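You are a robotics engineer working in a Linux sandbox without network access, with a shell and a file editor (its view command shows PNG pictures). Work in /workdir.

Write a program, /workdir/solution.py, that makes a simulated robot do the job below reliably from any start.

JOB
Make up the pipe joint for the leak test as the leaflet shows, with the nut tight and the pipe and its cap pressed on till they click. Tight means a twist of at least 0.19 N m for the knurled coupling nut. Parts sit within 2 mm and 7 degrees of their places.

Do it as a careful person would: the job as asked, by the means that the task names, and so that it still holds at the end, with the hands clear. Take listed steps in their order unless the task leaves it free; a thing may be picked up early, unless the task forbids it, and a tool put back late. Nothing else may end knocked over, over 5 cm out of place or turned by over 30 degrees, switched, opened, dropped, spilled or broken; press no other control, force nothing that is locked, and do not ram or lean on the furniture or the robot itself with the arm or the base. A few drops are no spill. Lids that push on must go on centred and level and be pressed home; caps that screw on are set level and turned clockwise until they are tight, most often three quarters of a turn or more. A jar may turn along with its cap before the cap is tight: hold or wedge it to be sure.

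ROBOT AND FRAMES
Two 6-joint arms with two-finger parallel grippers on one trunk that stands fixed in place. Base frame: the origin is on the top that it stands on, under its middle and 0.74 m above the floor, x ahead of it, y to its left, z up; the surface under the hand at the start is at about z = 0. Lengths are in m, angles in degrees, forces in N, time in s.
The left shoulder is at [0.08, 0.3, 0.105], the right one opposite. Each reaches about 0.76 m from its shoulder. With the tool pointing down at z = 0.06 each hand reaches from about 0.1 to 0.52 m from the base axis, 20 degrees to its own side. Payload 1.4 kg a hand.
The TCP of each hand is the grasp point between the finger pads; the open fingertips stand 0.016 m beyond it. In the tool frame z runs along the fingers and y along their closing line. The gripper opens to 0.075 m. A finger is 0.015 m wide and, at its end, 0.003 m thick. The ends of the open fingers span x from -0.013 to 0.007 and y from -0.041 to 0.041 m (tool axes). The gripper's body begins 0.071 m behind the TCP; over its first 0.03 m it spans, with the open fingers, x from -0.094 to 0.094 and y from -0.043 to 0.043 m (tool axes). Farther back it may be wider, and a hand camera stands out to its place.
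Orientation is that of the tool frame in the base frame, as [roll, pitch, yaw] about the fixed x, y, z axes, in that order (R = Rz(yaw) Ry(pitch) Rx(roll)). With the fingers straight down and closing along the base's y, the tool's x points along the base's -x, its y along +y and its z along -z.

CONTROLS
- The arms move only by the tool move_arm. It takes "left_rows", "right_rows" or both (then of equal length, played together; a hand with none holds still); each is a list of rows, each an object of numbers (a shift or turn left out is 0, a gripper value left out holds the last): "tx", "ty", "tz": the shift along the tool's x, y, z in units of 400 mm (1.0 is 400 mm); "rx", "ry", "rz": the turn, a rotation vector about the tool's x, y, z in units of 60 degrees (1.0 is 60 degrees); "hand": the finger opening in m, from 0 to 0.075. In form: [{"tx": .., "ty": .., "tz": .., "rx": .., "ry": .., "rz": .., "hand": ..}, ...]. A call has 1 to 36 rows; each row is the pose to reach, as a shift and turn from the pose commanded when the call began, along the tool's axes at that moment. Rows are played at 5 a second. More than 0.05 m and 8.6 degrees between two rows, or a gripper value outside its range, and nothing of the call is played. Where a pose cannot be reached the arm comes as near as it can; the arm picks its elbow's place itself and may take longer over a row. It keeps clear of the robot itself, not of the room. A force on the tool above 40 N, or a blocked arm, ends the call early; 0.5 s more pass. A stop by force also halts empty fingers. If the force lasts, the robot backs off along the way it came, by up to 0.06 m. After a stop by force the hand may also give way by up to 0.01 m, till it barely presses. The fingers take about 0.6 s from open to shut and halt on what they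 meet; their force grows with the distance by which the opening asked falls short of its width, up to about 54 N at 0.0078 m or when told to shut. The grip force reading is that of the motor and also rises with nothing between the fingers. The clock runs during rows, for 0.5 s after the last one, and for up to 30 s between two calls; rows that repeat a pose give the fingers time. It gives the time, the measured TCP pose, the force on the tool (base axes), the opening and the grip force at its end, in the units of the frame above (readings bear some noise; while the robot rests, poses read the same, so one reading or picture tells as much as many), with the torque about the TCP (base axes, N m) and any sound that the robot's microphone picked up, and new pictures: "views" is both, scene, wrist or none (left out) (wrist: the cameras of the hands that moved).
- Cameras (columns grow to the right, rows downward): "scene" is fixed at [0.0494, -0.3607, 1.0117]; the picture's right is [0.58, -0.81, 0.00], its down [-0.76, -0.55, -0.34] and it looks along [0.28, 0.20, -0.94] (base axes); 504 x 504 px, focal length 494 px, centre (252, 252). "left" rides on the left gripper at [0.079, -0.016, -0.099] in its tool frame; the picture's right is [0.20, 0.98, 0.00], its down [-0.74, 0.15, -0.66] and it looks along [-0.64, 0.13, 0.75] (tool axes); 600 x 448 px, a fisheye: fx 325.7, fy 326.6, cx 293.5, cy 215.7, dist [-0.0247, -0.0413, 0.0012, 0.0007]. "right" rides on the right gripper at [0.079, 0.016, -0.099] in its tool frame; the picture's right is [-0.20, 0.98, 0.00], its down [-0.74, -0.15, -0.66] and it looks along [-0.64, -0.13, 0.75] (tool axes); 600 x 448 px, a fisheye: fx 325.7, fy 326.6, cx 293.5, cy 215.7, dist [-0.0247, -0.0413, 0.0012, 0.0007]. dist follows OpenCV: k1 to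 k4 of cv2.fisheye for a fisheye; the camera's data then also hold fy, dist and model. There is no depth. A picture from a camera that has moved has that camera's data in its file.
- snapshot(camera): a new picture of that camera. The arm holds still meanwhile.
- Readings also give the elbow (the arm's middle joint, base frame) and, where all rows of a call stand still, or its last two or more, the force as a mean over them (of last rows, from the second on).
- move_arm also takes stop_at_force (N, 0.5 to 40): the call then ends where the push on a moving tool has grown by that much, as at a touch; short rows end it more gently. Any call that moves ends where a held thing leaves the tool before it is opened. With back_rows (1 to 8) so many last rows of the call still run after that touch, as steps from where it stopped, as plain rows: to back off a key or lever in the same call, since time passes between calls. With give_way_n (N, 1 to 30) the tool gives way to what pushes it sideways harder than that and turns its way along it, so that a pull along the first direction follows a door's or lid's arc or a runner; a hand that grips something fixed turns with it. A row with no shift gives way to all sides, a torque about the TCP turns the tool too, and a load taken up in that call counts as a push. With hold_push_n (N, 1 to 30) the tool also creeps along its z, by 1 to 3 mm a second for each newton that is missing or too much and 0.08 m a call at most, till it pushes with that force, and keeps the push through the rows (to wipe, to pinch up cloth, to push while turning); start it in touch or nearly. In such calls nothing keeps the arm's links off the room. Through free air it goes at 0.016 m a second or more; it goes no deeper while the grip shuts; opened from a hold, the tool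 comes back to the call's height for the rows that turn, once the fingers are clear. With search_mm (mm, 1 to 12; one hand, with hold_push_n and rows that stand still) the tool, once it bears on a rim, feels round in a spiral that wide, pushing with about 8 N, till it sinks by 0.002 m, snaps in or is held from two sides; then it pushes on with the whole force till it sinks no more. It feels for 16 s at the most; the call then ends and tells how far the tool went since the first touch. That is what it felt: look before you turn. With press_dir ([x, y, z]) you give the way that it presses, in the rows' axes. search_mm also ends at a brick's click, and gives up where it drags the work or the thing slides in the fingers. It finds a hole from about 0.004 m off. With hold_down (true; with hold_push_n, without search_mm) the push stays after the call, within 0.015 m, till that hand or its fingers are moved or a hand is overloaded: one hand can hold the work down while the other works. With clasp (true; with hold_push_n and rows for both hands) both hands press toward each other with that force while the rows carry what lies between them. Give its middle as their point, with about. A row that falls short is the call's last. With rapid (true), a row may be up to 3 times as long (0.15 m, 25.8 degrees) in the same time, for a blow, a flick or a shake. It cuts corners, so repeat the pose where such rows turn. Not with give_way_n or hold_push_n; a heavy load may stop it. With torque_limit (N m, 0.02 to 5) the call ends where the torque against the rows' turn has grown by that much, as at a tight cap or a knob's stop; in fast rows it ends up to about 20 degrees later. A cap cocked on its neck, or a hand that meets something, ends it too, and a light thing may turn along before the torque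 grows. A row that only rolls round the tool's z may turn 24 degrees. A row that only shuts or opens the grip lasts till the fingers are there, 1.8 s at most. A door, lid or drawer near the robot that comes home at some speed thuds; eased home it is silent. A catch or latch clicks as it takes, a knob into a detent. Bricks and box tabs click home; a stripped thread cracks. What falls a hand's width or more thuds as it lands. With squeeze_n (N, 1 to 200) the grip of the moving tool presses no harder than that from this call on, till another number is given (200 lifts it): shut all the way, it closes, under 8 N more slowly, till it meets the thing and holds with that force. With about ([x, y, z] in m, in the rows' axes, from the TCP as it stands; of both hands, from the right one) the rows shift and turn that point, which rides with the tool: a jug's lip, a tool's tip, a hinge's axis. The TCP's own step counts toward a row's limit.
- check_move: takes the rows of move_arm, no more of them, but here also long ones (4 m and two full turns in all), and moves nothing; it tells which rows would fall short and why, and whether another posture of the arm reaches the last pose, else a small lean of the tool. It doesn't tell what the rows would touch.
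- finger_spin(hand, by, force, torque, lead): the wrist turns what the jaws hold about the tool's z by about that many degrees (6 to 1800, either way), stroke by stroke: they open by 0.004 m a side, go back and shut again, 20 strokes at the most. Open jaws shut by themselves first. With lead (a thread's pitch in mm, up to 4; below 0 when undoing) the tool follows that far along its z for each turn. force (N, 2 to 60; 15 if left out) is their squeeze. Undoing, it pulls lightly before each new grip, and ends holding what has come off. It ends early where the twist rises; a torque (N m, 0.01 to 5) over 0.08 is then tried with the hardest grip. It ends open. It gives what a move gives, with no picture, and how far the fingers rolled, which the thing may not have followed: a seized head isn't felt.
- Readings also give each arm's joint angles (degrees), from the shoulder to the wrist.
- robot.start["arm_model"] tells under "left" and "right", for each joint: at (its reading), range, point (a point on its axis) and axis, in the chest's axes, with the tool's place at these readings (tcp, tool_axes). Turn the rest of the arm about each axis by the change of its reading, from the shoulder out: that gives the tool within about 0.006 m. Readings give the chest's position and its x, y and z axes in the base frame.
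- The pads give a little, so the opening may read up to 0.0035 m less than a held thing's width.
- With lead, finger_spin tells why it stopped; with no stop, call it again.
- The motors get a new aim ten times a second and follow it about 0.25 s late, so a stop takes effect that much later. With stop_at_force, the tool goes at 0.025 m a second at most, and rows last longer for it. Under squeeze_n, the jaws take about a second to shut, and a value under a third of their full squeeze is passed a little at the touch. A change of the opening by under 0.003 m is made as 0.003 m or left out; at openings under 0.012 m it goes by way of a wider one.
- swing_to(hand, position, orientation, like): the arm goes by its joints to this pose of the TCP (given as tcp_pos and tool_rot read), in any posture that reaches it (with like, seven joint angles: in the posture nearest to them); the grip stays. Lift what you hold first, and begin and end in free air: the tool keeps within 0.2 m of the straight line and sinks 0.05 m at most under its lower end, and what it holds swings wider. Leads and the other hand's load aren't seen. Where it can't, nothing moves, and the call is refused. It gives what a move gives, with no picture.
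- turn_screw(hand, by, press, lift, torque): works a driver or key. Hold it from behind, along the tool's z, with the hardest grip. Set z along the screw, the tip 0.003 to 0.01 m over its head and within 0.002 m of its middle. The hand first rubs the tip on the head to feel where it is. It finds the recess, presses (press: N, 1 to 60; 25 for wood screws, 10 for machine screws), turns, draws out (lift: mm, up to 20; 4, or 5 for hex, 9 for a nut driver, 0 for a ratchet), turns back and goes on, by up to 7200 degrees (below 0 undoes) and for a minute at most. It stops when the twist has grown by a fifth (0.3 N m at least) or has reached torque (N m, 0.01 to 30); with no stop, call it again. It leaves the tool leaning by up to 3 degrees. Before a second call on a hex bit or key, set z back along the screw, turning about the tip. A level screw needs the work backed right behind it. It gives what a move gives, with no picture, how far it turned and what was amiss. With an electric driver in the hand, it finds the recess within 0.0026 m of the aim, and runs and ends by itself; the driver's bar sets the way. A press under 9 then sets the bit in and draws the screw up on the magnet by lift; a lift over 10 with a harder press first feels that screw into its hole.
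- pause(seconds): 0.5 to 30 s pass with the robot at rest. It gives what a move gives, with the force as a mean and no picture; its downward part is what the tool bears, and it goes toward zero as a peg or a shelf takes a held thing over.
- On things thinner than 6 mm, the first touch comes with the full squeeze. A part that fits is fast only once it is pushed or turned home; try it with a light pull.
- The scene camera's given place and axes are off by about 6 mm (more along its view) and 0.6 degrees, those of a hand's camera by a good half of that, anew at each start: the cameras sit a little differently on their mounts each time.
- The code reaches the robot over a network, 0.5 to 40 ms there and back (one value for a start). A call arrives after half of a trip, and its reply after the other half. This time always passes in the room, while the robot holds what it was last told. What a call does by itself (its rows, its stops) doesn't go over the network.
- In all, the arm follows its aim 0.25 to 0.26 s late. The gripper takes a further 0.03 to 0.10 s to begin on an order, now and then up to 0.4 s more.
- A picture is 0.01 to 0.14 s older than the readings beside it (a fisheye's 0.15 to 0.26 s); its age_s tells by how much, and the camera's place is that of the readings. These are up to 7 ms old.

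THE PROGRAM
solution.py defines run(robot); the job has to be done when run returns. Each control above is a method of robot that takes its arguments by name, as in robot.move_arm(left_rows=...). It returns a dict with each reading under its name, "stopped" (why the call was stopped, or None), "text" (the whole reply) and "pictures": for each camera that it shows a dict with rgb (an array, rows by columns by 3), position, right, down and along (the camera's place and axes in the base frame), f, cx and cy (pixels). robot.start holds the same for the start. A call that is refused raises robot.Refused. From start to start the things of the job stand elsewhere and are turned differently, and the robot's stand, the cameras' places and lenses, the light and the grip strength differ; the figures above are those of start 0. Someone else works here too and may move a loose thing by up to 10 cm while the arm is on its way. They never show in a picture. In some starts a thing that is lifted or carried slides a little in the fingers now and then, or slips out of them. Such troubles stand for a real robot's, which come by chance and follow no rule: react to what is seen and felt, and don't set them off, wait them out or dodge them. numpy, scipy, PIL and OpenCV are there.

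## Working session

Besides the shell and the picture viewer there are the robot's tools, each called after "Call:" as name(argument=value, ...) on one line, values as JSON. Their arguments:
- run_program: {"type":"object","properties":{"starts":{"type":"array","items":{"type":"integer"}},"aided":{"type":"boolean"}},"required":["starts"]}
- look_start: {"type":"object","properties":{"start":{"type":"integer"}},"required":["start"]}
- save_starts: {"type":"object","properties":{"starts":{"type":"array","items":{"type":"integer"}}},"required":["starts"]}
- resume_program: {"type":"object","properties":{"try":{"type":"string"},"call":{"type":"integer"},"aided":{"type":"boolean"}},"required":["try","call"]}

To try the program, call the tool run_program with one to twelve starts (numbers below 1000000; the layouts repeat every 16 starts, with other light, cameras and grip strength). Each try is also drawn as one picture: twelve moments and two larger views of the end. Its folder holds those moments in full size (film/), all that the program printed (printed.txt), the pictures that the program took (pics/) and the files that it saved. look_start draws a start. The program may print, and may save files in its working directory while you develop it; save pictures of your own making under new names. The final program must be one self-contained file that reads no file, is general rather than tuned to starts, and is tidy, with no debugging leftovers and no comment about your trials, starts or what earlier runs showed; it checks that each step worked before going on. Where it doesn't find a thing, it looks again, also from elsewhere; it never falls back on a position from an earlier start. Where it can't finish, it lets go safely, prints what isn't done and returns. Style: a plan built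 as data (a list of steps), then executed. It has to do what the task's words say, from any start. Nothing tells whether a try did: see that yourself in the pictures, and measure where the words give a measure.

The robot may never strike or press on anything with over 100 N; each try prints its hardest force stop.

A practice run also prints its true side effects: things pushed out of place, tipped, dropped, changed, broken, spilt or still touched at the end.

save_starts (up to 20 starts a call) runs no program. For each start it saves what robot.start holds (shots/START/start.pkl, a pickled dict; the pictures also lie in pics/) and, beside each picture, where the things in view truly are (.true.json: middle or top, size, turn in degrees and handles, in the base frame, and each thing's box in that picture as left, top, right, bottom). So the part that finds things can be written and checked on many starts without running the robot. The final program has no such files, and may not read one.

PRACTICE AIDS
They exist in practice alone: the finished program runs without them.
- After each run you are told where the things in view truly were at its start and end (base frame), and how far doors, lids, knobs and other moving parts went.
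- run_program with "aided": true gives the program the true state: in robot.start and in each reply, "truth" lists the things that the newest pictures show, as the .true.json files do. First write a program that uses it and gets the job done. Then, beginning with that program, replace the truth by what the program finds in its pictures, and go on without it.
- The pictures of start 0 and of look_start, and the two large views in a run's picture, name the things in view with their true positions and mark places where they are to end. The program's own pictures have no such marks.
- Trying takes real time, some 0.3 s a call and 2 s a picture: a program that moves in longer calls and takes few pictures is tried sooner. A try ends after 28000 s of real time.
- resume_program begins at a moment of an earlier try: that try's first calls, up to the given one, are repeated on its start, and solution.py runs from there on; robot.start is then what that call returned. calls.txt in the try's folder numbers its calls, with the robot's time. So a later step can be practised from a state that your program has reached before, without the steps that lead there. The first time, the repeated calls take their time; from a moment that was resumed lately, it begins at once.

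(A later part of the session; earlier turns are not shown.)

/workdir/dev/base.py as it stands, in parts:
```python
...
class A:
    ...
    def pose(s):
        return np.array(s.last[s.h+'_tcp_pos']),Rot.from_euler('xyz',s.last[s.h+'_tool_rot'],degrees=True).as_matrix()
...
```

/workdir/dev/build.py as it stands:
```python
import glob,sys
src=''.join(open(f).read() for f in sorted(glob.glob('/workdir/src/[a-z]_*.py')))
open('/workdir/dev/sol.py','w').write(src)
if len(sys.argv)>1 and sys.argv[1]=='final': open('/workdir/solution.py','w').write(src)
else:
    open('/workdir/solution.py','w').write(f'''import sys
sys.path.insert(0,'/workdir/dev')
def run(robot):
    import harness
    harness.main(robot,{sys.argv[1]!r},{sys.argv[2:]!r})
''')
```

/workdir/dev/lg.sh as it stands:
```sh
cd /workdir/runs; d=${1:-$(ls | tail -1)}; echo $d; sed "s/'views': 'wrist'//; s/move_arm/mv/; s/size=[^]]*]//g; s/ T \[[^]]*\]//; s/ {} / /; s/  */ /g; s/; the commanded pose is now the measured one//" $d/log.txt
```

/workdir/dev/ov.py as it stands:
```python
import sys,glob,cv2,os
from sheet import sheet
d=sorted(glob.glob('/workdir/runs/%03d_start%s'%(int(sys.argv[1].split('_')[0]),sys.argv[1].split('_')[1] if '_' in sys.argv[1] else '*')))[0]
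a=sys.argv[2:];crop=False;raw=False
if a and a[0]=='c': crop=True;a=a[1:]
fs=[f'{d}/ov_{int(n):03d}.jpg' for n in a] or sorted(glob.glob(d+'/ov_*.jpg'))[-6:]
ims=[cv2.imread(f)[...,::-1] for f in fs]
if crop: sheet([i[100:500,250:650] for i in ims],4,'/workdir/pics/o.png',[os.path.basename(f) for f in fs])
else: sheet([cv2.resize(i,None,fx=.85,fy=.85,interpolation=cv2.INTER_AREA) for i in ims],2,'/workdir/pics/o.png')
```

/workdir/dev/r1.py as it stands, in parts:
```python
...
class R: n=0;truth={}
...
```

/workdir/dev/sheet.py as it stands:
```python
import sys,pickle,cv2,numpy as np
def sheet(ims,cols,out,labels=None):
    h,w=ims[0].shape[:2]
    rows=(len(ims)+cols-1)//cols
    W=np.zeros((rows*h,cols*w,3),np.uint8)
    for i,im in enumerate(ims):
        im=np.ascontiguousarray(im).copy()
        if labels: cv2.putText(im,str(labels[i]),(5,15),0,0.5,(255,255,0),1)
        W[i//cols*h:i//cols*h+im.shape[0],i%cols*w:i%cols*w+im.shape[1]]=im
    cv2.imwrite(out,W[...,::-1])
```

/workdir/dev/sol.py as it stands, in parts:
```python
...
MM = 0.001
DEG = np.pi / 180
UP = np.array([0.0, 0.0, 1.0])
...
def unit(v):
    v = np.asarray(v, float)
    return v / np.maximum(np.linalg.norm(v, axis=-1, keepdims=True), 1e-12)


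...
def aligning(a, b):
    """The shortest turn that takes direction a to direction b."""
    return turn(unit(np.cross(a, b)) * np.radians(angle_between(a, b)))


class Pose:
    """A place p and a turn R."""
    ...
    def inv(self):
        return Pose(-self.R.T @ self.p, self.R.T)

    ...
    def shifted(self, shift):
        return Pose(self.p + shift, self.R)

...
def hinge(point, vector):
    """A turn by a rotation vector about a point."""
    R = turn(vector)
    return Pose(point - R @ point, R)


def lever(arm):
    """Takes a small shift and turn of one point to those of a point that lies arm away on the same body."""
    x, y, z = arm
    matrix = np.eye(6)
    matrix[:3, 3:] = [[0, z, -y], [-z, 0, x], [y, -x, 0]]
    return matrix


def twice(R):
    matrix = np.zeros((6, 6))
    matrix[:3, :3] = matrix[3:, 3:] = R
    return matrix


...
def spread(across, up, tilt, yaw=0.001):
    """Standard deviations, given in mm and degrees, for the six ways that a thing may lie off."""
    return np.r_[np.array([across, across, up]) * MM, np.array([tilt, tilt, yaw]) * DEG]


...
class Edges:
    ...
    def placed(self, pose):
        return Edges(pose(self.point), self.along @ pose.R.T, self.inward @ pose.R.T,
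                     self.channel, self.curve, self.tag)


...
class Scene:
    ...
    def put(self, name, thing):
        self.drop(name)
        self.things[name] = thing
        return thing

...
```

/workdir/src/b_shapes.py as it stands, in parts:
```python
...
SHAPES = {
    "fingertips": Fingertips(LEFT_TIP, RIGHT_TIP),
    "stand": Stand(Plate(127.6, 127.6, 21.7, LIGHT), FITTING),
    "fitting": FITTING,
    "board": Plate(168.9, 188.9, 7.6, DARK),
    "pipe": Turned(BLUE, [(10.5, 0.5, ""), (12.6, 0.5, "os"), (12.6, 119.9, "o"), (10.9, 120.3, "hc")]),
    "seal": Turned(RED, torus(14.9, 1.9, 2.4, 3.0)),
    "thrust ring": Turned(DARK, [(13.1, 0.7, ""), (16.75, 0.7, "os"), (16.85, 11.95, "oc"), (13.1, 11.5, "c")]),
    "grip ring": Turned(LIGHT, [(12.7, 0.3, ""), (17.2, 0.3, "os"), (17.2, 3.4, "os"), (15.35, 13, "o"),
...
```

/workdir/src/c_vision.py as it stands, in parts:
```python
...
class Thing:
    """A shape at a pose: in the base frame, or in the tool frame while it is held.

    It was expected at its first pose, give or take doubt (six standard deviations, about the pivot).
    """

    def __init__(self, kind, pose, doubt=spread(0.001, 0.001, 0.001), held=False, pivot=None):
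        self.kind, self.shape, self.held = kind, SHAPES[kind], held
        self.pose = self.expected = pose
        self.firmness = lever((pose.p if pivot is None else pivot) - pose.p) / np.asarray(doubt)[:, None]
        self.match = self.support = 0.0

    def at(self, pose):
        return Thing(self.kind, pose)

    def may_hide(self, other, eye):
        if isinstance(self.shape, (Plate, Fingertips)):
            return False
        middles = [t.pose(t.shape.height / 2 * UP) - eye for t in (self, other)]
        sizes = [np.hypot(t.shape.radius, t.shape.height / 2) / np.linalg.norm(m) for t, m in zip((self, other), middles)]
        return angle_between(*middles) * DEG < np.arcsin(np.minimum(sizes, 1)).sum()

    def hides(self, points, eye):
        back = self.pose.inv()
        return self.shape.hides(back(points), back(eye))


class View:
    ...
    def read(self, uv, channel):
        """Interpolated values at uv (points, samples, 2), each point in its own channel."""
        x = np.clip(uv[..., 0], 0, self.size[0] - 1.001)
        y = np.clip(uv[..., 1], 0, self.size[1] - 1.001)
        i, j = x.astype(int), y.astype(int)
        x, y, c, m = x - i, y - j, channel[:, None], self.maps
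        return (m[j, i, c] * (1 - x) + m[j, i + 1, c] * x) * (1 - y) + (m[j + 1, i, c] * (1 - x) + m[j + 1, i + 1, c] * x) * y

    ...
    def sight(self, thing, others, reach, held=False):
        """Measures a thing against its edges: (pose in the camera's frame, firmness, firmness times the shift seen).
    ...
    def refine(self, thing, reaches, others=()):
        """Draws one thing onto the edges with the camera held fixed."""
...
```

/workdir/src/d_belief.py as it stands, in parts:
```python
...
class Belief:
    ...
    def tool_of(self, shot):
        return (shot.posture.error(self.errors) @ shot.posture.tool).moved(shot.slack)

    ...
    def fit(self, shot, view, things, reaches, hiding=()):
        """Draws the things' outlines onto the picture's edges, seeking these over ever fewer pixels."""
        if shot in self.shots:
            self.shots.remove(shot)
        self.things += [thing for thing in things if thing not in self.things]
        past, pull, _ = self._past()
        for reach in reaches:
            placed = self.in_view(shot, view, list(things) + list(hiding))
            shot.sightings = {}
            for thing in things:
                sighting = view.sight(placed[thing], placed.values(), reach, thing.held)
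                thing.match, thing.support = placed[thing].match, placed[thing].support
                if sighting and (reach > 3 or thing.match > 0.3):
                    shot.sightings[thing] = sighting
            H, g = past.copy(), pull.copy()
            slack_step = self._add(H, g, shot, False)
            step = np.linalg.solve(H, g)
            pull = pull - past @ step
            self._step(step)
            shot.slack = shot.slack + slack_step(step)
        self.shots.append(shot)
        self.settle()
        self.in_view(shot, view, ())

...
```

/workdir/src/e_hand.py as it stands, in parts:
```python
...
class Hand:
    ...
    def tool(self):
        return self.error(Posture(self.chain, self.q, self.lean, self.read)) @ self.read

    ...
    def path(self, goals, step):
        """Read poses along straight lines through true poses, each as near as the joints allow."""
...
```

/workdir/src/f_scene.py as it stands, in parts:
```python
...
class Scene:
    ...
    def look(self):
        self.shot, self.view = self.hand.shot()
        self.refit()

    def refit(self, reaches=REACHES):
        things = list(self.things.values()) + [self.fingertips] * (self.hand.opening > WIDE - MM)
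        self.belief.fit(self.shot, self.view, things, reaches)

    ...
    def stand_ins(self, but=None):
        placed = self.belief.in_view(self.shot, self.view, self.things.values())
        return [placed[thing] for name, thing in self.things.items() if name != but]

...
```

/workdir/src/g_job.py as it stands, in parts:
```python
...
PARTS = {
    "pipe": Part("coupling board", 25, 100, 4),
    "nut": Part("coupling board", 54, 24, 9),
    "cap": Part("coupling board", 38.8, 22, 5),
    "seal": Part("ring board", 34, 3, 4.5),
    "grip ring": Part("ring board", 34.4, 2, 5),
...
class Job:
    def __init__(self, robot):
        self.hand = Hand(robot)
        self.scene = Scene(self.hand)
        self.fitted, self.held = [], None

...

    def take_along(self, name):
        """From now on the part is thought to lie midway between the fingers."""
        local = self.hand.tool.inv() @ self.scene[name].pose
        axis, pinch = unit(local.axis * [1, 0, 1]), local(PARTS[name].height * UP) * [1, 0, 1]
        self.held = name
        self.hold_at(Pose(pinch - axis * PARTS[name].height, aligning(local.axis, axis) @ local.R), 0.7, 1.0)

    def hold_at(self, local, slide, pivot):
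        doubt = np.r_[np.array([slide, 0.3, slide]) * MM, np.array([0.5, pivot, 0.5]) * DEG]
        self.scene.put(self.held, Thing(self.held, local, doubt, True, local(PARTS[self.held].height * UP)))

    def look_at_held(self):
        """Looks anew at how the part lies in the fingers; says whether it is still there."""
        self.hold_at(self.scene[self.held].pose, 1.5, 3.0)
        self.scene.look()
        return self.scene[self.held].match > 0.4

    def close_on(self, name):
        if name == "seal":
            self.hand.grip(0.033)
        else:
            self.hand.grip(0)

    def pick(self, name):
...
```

```bash
cd /workdir; python - <<'E'
import re
p='src/c_vision.py';s=open(p).read()
s=s.replace('''    It was expected at its first pose, give or take doubt (six standard deviations, about the pivot).
    """

    def __init__(self, kind, pose, doubt=spread(0.001, 0.001, 0.001), held=False, pivot=None):
        self.kind, self.shape, self.held = kind, SHAPES[kind], held
        self.pose = self.expected = pose
        self.firmness = lever((pose.p if pivot is None else pivot) - pose.p) / np.asarray(doubt)[:, None]
''','''    It was expected at its first pose, give or take doubt (six standard deviations, in the frame about).
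    """

    def __init__(self, kind, pose, doubt=spread(0.001, 0.001, 0.001), held=False, about=None):
        self.kind, self.shape, self.held = kind, SHAPES[kind], held
        self.pose = self.expected = pose
        about = about or Pose(pose.p)
        self.firmness = twice(about.R.T) @ lever(about.p - pose.p) / np.asarray(doubt)[:, None]
''')
open(p,'w').write(s)
p='src/b_shapes.py';s=open(p).read()
s=s.replace('''[(13.1, 0.7, ""), (16.75, 0.7, "os"), (16.85, 11.95, "oc"), (13.1, 11.5, "c")]''','''[(13.1, 0.7, "o"), (16.75, 0.7, "os"), (16.85, 11.95, "oc"), (13.1, 11.5, "oc")]''')
open(p,'w').write(s)
p='src/g_job.py';s=open(p).read()
a=s.index('    def take_along');b=s.index('    def close_on')
s=s[:a]+'''    def take_along(self, name):
        """From now on the part is thought to lie midway between the fingers."""
        local = self.hand.tool.inv() @ self.scene[name].pose
        axis = unit(local.axis * [1, 0, 1])
        self.held = name
        self.pinch = Pose(local(PARTS[name].height * UP) * [1, 0, 1], np.c_[np.cross([0, 1, 0], axis), [0, 1, 0], axis])
        self.hold_at(Pose(self.pinch.p - axis * PARTS[name].height, aligning(local.axis, axis) @ local.R))

    def hold_at(self, local):
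        """Expects the held part as it last lay, but for a slide along its axis and a pivot between the pads."""
        name = self.held
        pinch = self.pinch.inv()(local(PARTS[name].height * UP))
        local = local.shifted(-pinch[0] * self.pinch.R[:, 0])
        doubt = np.r_[np.array([0.12, 0.3, 1.5]) * MM, np.array([0.5, 2.5, 0.5]) * DEG]
        self.scene.put(name, Thing(name, local, doubt, True, Pose(local(PARTS[name].height * UP), self.pinch.R)))

    def look_at_held(self):
        """Looks anew at how the part lies in the fingers; says whether it is still there."""
        self.hold_at(self.scene[self.held].pose)
        self.scene.look()
        return self.scene[self.held].match > 0.4

'''+s[b:]
s=s.replace("self.fitted, self.held = [], None","self.fitted, self.held, self.pinch = [], None, None")
open(p,'w').write(s)
E
cd dev; python build.py j.go 2 5 022_start2/cp_1.pkl; sed -i '/hold_at/d; s/feed(job,n);sc.look();show(\(.*\));draw/feed(job,n);job.look_at_held();show(\1);draw/' r1.py; python r1.py | grep -v '^\['; cd /tmp/w; python - <<'E'
import sys;sys.path.insert(0,'/workdir/dev')
import cv2
from sheet import sheet
sheet([cv2.resize(cv2.imread(f'ov_{n:03d}.jpg')[200:380,360:560,::-1],None,fx=2,fy=2) for n in (35,37,48,49)],4,'/workdir/pics/o.png')
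E
```

```text
29  seal m 0.85 loc [11.94 -3.47 48.04] centre [353.27  35.71  23.39] tilt 0.2 truth [350.  40.  23.] 0 pipe top [ 367.1  -204.7   160.25]
30  seal m 0.85 loc [ 7.49  0.94 27.2 ] centre [352.73  35.65  23.56] tilt 0.2 truth [350.  40.  23.] 0 pipe top [ 366.97 -204.62  160.2 ]
31  seal m 0.83 loc [-0.6   1.05  7.29] centre [352.91  35.95  23.11] tilt 0.5 truth [350.  40.  23.] 0 pipe top [ 366.95 -204.57  160.18]
32  seal m 0.84 loc [1.75 0.47 6.63] centre [352.73  35.93  23.18] tilt 0.6 truth [350.  40.  23.] 0 pipe top [ 366.91 -204.55  160.16]
33  seal m 0.84 loc [0.18 0.05 6.57] centre [352.84  35.99  23.06] tilt 0.7 truth [350.  40.  23.] 0 pipe top [ 366.93 -204.53  160.16]
34  seal m 0.84 loc [ 0.13 -0.08  6.37] centre [352.84  35.99  23.06] tilt 0.7 truth [350.  40.  23.] 0 pipe top [ 366.93 -204.53  160.16]
34  seal m 0.00 loc [0.13 0.   6.37] centre [352.78  36.05  23.06] tilt 0.7 truth [350.  40.  23.] 0 pipe top [ 366.93 -204.53  160.16]
35  seal m 0.73 loc [ 0.18 -0.07  6.81] centre [353.21  35.95  45.11] tilt 0.9 truth [350.  40.  45.] 0 pipe top [ 366.91 -204.48  160.14]
36  seal m 0.60 loc [ 0.25 -0.04  7.04] centre [ 363.62 -203.96  179.53] tilt 1.7 truth [ 364. -199.  180.] 1 pipe top [ 367.04 -204.44  160.11]
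37  seal m 0.66 loc [ 0.22 -0.14  6.9 ] centre [ 362.79 -205.05  170.55] tilt 0.8 truth [ 363. -201.  171.] 0 pipe top [ 367.01 -204.42  160.12]
42  thrust ring m 0.79 loc [13.6   4.55 52.95] centre [353.31 115.97  21.72] tilt 0.3 truth [350. 120.  22.] 0 pipe top [ 367.   -204.4   160.11]
43  thrust ring m 0.74 loc [ 6.8  -0.1  32.42] centre [353.49 115.97  21.69] tilt 0.3 truth [350. 120.  22.] 0 pipe top [ 367.06 -204.39  160.1 ]
44  thrust ring m 0.72 loc [ 0.66 -0.49  6.81] centre [353.72 116.11  21.57] tilt 0.1 truth [350. 120.  22.] 0 pipe top [ 367.13 -204.38  160.11]
45  thrust ring m 0.75 loc [-0.61 -0.02  9.71] centre [353.9  116.22  21.49] tilt 0.0 truth [350. 120.  22.] 0 pipe top [ 367.2  -204.38  160.12]
46  thrust ring m 0.74 loc [0.44 0.69 8.48] centre [353.89 116.28  21.45] tilt 0.1 truth [350. 120.  22.] 0 pipe top [ 367.19 -204.36  160.12]
47  thrust ring m 0.00 loc [0.01 0.   8.28] centre [354.49 116.06  21.44] tilt 0.2 truth [350. 120.  22.] 0 pipe top [ 367.19 -204.36  160.12]
48  thrust ring m 0.69 loc [ 0.07 -0.19  8.58] centre [354.88 116.36  48.89] tilt 0.7 truth [351. 120.  49.] 0 pipe top [ 367.19 -204.34  160.12]
49  thrust ring m 0.36 loc [-0.3   0.39  7.38] centre [ 367.12 -202.24  179.78] tilt 6.2 truth [ 366. -198.  179.] 2 pipe top [ 367.18 -204.39  160.07]
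50  thrust ring m 0.38 loc [-0.2   0.58  7.63] centre [ 364.15 -203.76  173.77] tilt 1.4 truth [ 363. -200.  173.] 5 pipe top [ 367.1  -204.31  160.08]
```

View /workdir/pics/o.png

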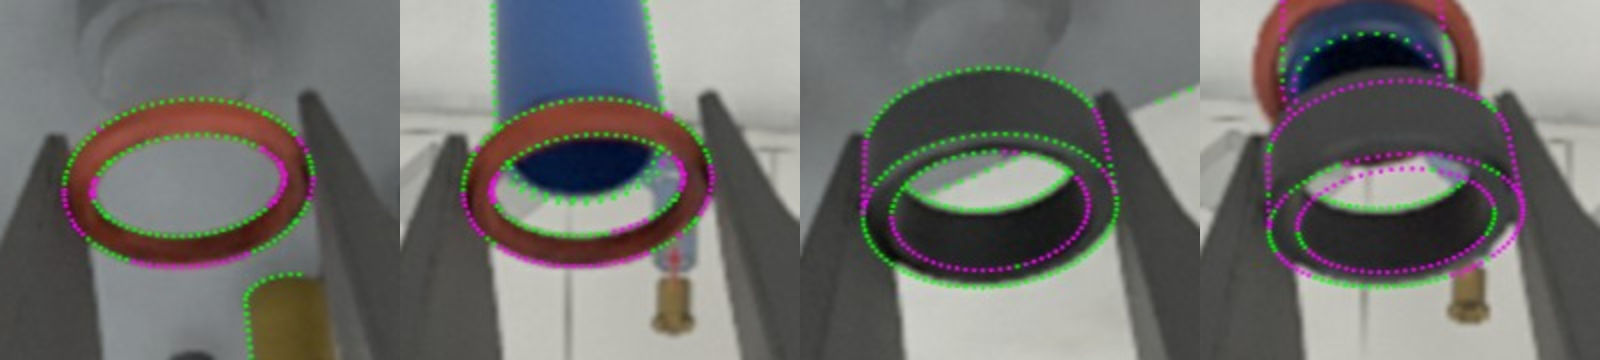

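```bash
cd /workdir; python - <<'E'
p='src/d_belief.py';s=open(p).read()
s=s.replace("sighting = view.sight(placed[thing], placed.values(), reach, thing.held)","narrow = thing.held and thing.kind != \"fingertips\"\n                sighting = view.sight(placed[thing], placed.values(), min(reach, 3) if narrow else reach, thing.held)")
open(p,'w').write(s)
p='src/g_job.py';s=open(p).read()
a=s.index('    def hold_at');b=s.index('    def close_on')
s=s[:a]+'''    def in_hand(self, local, tool=Pose()):
        """The held part as it lay at local, give or take a slide along its axis and a pivot between the pads."""
        height = PARTS[self.held].height * UP
        local = local.shifted(-self.pinch.inv()(local(height))[0] * self.pinch.R[:, 0])
        doubt = np.r_[np.array([0.12, 0.3, 1.5]) * MM, np.array([0.5, 2.5, 0.5]) * DEG]
        return Thing(self.held, tool @ local, doubt, True, tool @ Pose(local(height), self.pinch.R))

    def look_at_held(self):
        """Looks anew at how the part lies in the fingers; says whether it is still there."""
        scene, name = self.scene, self.held
        thing = scene.put(name, self.in_hand(scene[name].pose))
        scene.look()
        if thing.match < 0.55:
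            tool, others = self.hand.belief.tool_of(scene.shot), scene.stand_ins(but=name)
            trials = [self.in_hand((hinge(thing.pose(PARTS[name].height * UP), [0, pivot * DEG, 0]) @ thing.pose)
                                   .shifted(slide * MM * self.pinch.axis), tool)
                      for slide in range(-9, 7, 3) for pivot in range(-24, 25, 8)]
            for trial in trials:
                scene.view.refine(trial, (4, 3, 2), others)
            best = max(trials, key=lambda trial: trial.match * trial.support)
            if best.match > thing.match + 0.1 and best.support > thing.support:
                thing = scene.put(name, self.in_hand(tool.inv() @ best.pose))
                scene.refit((3, 2, 2))
        return thing.match > 0.4

'''+s[b:]
s=s.replace("self.hold_at(Pose(self.pinch.p - axis * PARTS[name].height, aligning(local.axis, axis) @ local.R))","self.scene.put(name, self.in_hand(Pose(self.pinch.p - axis * PARTS[name].height, aligning(local.axis, axis) @ local.R)))")
open(p,'w').write(s)
E
cd dev; python build.py j.go 2 5 022_start2/cp_1.pkl; python r1.py | grep -v '^\[' | tail -4
```

```text
47  thrust ring m 0.00 loc [0.01 0.   8.28] centre [354.49 116.06  21.44] tilt 0.2 truth [350. 120.  22.] 0 pipe top [ 367.19 -204.36  160.12]
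48  thrust ring m 0.69 loc [ 0.07 -0.2   8.58] centre [354.89 116.36  48.88] tilt 0.7 truth [351. 120.  49.] 0 pipe top [ 367.19 -204.34  160.12]
49  thrust ring m 0.48 loc [ 0.09 -0.18  8.69] centre [ 367.17 -202.76  178.42] tilt 0.8 truth [ 366. -198.  179.] 2 pipe top [ 367.16 -204.33  160.09]
50  thrust ring m 0.43 loc [-0.06 -0.1   8.23] centre [ 364.43 -204.38  173.16] tilt 4.2 truth [ 363. -200.  173.] 5 pipe top [ 367.1  -204.3   160.08]
```

Call:
resume_program(try="022_start2", call=26, aided=true)

```text
start 2: the program ran to its end; ended at 291 s after 75 calls; force stops 0; side effects: cf seal is still touched; cf thrust is still touched; picture: runs/023_start2/film.png
truly, at the start (base frame, m): fitting stand middle [0.38, -0.2, 0.043], turned -90.0 degrees; rubber seal middle [0.35, 0.04, 0.023], turned -90.0 degrees; thrust ring middle [0.35, 0.12, 0.022], turned -90.0 degrees; grip ring middle [0.44, 0.04, 0.023], turned -90.0 degrees; pipe liner middle [0.402, 0.117, 0.022], turned -114.0 degrees; marked pipe middle [0.449, -0.509, 0.068], turned -89.0 degrees; knurled coupling nut middle [0.358, -0.436, 0.029], turned -89.0 degrees; push-on cap middle [0.37, -0.517, 0.031], turned 31.0 degrees; coupling board middle [0.399, -0.47, 0.014], turned -89.0 degrees; ring board middle [0.395, 0.08, 0.012], turned -90.0 degrees
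truly, at the end (base frame, m): fitting stand middle [0.38, -0.2, 0.043], turned -90.0 degrees; rubber seal middle [0.367, -0.2, 0.159], turned -148.0 degrees; thrust ring middle [0.366, -0.2, 0.168], turned -143.0 degrees; grip ring middle [0.44, 0.04, 0.023], turned -90.0 degrees; pipe liner middle [0.402, 0.117, 0.022], turned -114.0 degrees; marked pipe middle [0.367, -0.2, 0.1], turned -41.0 degrees; knurled coupling nut middle [0.358, -0.436, 0.029], turned -89.0 degrees; push-on cap middle [0.37, -0.516, 0.031], turned 31.0 degrees; ring board middle [0.395, 0.08, 0.012], turned -90.0 degrees; pipe joint leaflet middle [0.626, -0.212, 0.133], turned -91.0 degrees; coupling board middle [0.399, -0.47, 0.014], turned -89.0 degrees
checkpoint 2 58
TROUBLE 3 the thrust ring would not go on
```

```bash
cd /workdir/dev; sh lg.sh | sed 's/stand:[^ ]* //; s/liner:[^ ]* //; s/grip r:[^ ]* //; s/nut:[^ ]* //' | sed -n '22,72p' | cut -c1-200; python ov.py 23 c 36 37 38 39 40 41 42 58
```

```text
#32 mv 4 hand 0.0330 t 85.7 [0.3505, 0.0382, 0.0292] F [0.1, -0.3, 0.0] o 0.033 0.0 
#33 mv 17 t 89.6 [0.3514, 0.0373, 0.0553] F [-0.6, 0.1, -1.0] o 0.033 0.2 
 look thrust:0.73/58 seal:0.03/5 HELD seal loc [0.6 0. 5.88] tilt 0.6 foot [-15.56 239.67 6.05] T(350 40 z20 t0 y-88)
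#34 mv 4 hand 0.0480 t 92.3 [0.3511, 0.0376, 0.056] F [1.0, -0.2, -0.5] o 0.0479 0.1 
#35 mv 5 t 93.8 [0.3508, 0.0372, 0.0835] F [2.0, 0.9, -0.3] o 0.0479 0.0 
#36 mv 4 hand 0.0750 t 95.3 [0.3513, 0.037, 0.0833] F [0.0, 0.2, -0.3] o 0.075 0.0 
#37 mv 9 t 97.6 [0.2591, -0.0569, 0.1992] F [0.9, 0.9, 1.3] o 0.075 0.1 
 look pipe:1.00/56 
 > find ring board -> True
 > find seal -> True
 > find grip ring -> True
 > find liner -> True
 > find thrust ring -> True
#38 mv 6 t 101.6 [0.2437, -0.003, 0.1796] F [-0.4, -2.3, -0.6] o 0.075 0.1 
 look seal:1.00/86 thrust:0.49/43 
 > choose_grip seal -> (30, 15)
#39 mv 9 t 104.3 [0.3493, 0.0364, 0.0712] F [-2.7, -2.2, -2.1] o 0.075 0.1 
 look seal:0.89/125 thrust:0.16/23 
#40 mv 11 hand 0.0480 t 107.3 [0.3512, 0.0383, 0.0524] F [-1.2, -0.7, -0.2] o 0.0479 0.1 
 look seal:0.85/133 thrust:0.08/7 
#41 mv 14 t 110.9 [0.3507, 0.0379, 0.0293] F [-0.5, -1.2, -0.2] o 0.0479 0.1 
 look seal:0.80/133 thrust:0.58/61 
#42 mv 9 t 113.6 [0.3514, 0.0401, 0.0281] F [1.1, 1.2, -0.2] o 0.0479 0.1 
 look seal:0.78/135 thrust:0.65/67 
#43 mv 9 t 116.2 [0.3508, 0.0388, 0.0301] F [1.3, 0.4, -0.3] o 0.0479 0.0 
 look seal:0.79/131 thrust:0.68/73 
 > straddle seal 30 15 -> True
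#44 mv 4 hand 0.0330 t 117.9 [0.3505, 0.0391, 0.03] F [0.3, -0.9, 0.0] o 0.033 0.1 
#45 mv 17 t 121.8 [0.3505, 0.0389, 0.0555] F [-0.3, 0.0, 0.9] o 0.033 0.7 
 look thrust:0.68/47 seal:0.64/108 HELD seal loc [ 1.16 -0.1 8.01] tilt 0.4 foot [-16.89 240.38 4.15] T(349 42 z43 t1 y-90)
 > pick seal -> None
#46 mv 14 t 125.6 [0.3675, -0.1994, 0.1827] F [3.7, 1.2, 2.6] o 0.033 0.1 
 look pipe:0.95/115 thrust:0.58/14 seal:0.65/110 HELD seal loc [1.15 0.11 7.9 ] tilt 0.4 foot [ -0.75 2.81 134.11] T(368 -197 z173 t1 y-150)
#47 mv 12 t 128.9 [0.3684, -0.2026, 0.1707] F [0.5, 0.9, 0.9] o 0.033 0.2 
 look pipe:0.88/104 seal:0.53/91 HELD seal loc [1.11 0.06 7.89] tilt 0.8 foot [ 1.03 -0.89 122.62] T(369 -200 z161 t2 y-151)
#48 mv 9 t 131.5 [0.3674, -0.2018, 0.1712] F [-1.3, -0.7, -0.8] o 0.033 0.2 
 look pipe:0.84/99 thrust:0.60/6 seal:0.58/99 HELD seal loc [1.07 0.04 7.9 ] tilt 0.3 foot [ 0.12 -0.71 123. ] T(368 -200 z162 t1 y-151)
#49 mv 9 t 134.2 [0.3666, -0.2009, 0.1718] F [-0.4, -0.6, -1.4] o 0.033 0.1 
 look pipe:0.80/94 thrust:0.84/13 seal:0.59/101 HELD seal loc [1.04 0. 7.92] tilt 0.3 foot [ -0.69 -0.41 123.49] T(368 -200 z163 t1 y-151)
#50 mv 15 t 138.1 [0.3679, -0.1996, 0.1633] F [0.9, -0.1, 0.8] o 0.0332 0.2 
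 look pipe:0.81/103 thrust:0.81/10 seal:0.37/57 HELD seal loc [ 0.75 -0.04 6.4 ] tilt 3.1 foot [ 0.5 1.14 117.04] T(368 -199 z158 t3 y-151)
#51 mv 3 t 140.6 [0.3667, -0.1999, 0.1673] F [4.9, 0.3, 2.9] o 0.0332 0.1 
 look pipe:0.92/108 seal:0.57/99 HELD seal loc [0.8 0.12 6.4 ] tilt 2.6 foot [ -0.62 0.86 120.84] T(368 -199 z158 t3 y-151)
#52 mv 9 t 143.2 [0.3676, -0.2004, 0.1686] F [-0.2, 0.5, -0.8] o 0.0332 0.0 
 look pipe:0.86/99 thrust:0.76/9 seal:0.41/71 HELD seal loc [1.03 0.03 7.2 ] tilt 1.0 foot [ -0.05 0.54 121.21] T(368 -199 z158 t3 y-151)
#53 mv 9 t 145.9 [0.3679, -0.2002, 0.1698] F [-1.0, -0.3, -0.4] o 0.033 0.3 
 look pipe:0.89/103 thrust:0.75/8 seal:0.11/19 HELD seal loc [1.03 0.03 7.22] tilt 0.3 foot [ 0.31 1.06 122.5 ] T(368 -199 z158 t3 y-151)
#54 mv 9 t 148.6 [0.3683, -0.2, 0.1701] F [0.2, 0.1, -0.5] o 0.033 0.5 
 look pipe:0.89/102 seal:0.12/21 HELD seal loc [1.04 0.03 7.25] tilt 0.2 foot [ 0.68 0.97 122.91] T(368 -199 z158 t3 y-151)
#55 mv 15 t 152.4 [0.3704, -0.1998, 0.163] F [-1.1, 0.9, 0.5] o 0.033 0.4 
 look pipe:0.88/102 seal:0.62/106 HELD seal loc [ 0.76 -0.15 6.17] tilt 1.2 foot [ 2.68 1.3 116.83] T(368 -199 z158 t3 y-151)[ WARN:0@0.010] global loadsave.cpp:275 findDecoder imread_('/workdir/runs/023_start2/ov_036.jpg'): can't open/read file: check file path/integrity
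Traceback (most recent call last):
  File "/workdir/dev/ov.py", line 7, in <module>
    ims=[cv2.imread(f)[...,::-1] for f in fs]
         ~~~~~~~~~~~~~^^^^^^^^^^
TypeError: 'NoneType' object is not subscriptable
```

View /workdir/pics/o.png

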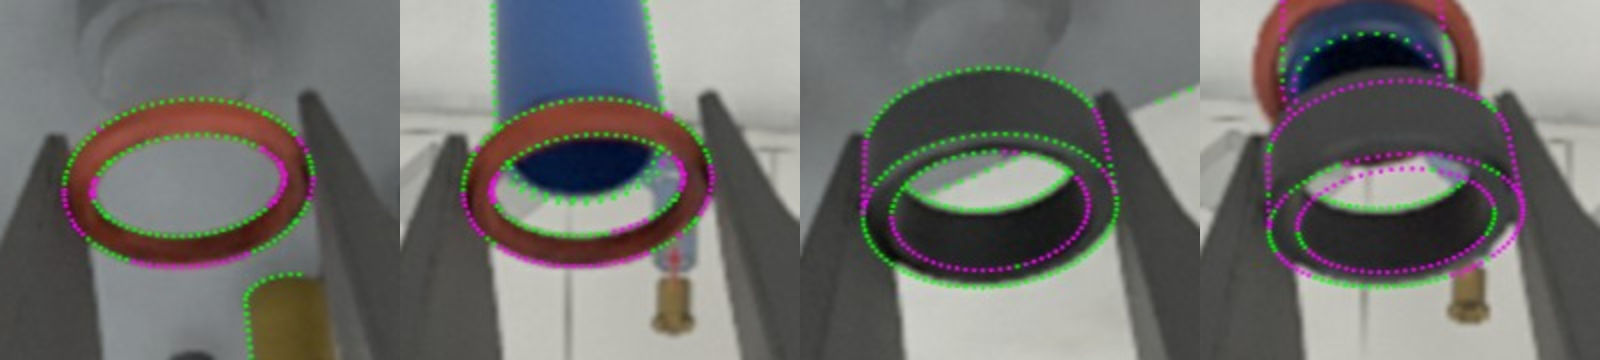

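```bash
cd /workdir/dev; sh lg.sh | sed 's/stand:[^ ]* //; s/liner:[^ ]* //; s/grip r:[^ ]* //; s/nut:[^ ]* //' | sed -n '10,22p;73,100p' | cut -c1-200; python ov.py 23 c 33 49 50 51 53 55 56 58
```

```text
#28 mv 6 t 73.8 [0.2448, -0.004, 0.1807] F [-0.8, -1.6, -0.9] o 0.0451 0.0 
 look seal:1.00/84 
 > find grip ring -> True
 > find thrust ring -> True
 > choose_grip seal -> (0, 15)
#29 mv 9 t 77.2 [0.3493, 0.039, 0.0733] F [-2.2, -1.9, -0.8] o 0.0451 0.1 
 look seal:0.88/121 thrust:0.73/45 
#30 mv 11 hand 0.0480 t 80.2 [0.3517, 0.0379, 0.0523] F [-0.6, -1.4, -0.5] o 0.0479 0.0 
 look seal:0.80/125 thrust:0.82/33 
#31 mv 14 t 83.9 [0.3502, 0.0385, 0.0292] F [0.3, 0.4, 0.2] o 0.0479 0.1 
 look seal:0.90/150 
 > straddle seal 0 15 -> True
#32 mv 4 hand 0.0330 t 85.7 [0.3505, 0.0382, 0.0292] F [0.1, -0.3, 0.0] o 0.033 0.0 
#56 mv 21 t 157.5 [0.3696, -0.2006, 0.1123] F [1.4, 0.8, 0.6] o 0.033 0.0 
 look pipe:0.63/37 seal:0.05/4 HELD seal loc [ 0.74 -0.15 6.17] tilt 0.6 foot [ 2.87 0.5 65.2 ] T(368 -199 z158 t3 y-151)
#57 mv 4 hand 0.0540 t 160.6 [0.3691, -0.2007, 0.1119] F [-0.9, 0.0, 0.6] o 0.0541 0.2 
#58 mv 9 t 163.0 [0.3416, -0.2101, 0.1957] F [-0.5, -0.3, -1.0] o 0.0541 0.1 
 look pipe:0.78/96 thrust:0.59/30 
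 pipeT(367 -200 z40 t0 y-43) sealT(368 -199 z158 t3 y-151)
== checkpoint 2 call 58
===== 3 put the thrust ring over the pipe
 > choose_grip thrust ring -> (15, 15)
#59 mv 16 t 167.2 [0.3532, 0.1149, 0.0781] F [-4.2, -5.9, -0.8] o 0.0541 0.1 
 look thrust:0.79/142 
#60 mv 11 hand 0.0477 t 170.2 [0.3526, 0.1186, 0.0562] F [1.3, 0.4, 1.2] o 0.0479 0.0 
 look thrust:0.78/159 
#61 mv 15 t 174.0 [0.3515, 0.1168, 0.0319] F [-0.4, -1.2, -0.4] o 0.0479 0.0 
 look thrust:0.71/156 
#62 mv 9 t 176.7 [0.3515, 0.1197, 0.0328] F [1.5, 1.6, 0.6] o 0.0479 0.0 
 look thrust:0.73/157 
#63 mv 9 t 179.3 [0.3512, 0.1172, 0.0305] F [1.5, 1.3, 0.8] o 0.0479 0.0 
 look thrust:0.71/159 
 > straddle thrust ring 15 15 -> True
#64 mv 4 hand 0.0000 t 181.0 [0.3512, 0.1172, 0.0304] F [0.2, 0.1, 0.1] o 0.0321 54.4 
#65 mv 17 t 184.9 [0.3516, 0.1166, 0.0571] F [-1.6, -1.9, -0.7] o 0.0321 53.9 
 look thrust:0.71/160 HELD thrust ring loc [-0.86 -0.21 7.21] tilt 0.6 foot [-15.24 320.14 2.56] T(350 120 z43 t0 y-90)
 > pick thrust ring -> None
#66 mv 16 t 189.0 [0.3656, -0.1995, 0.1838] F [1.7, 1.0, 1.4] o 0.0321 54.2 
 look pipe:0.80/85 thrust:0.47/104 HELD thrust ring loc [-0.96 -0.12 6.93] tilt 1.7 foot [ -0.78 2.45 134.06] T(366 -197 z174 t1 y-142)
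#67 mv 12 t 192.9 [0.365, -0.2007, 0.1775] F [-0.4, -0.2, 2.2] o 0.0321 54.0 
 look pipe:0.87/87 thrust:0.46/102 HELD thrust ring loc [-0.92 -0.19 7.17] tilt 1.6 foot [ -0.36 0.53 128.53] T(366 -199 z168 t2 y-143)
```

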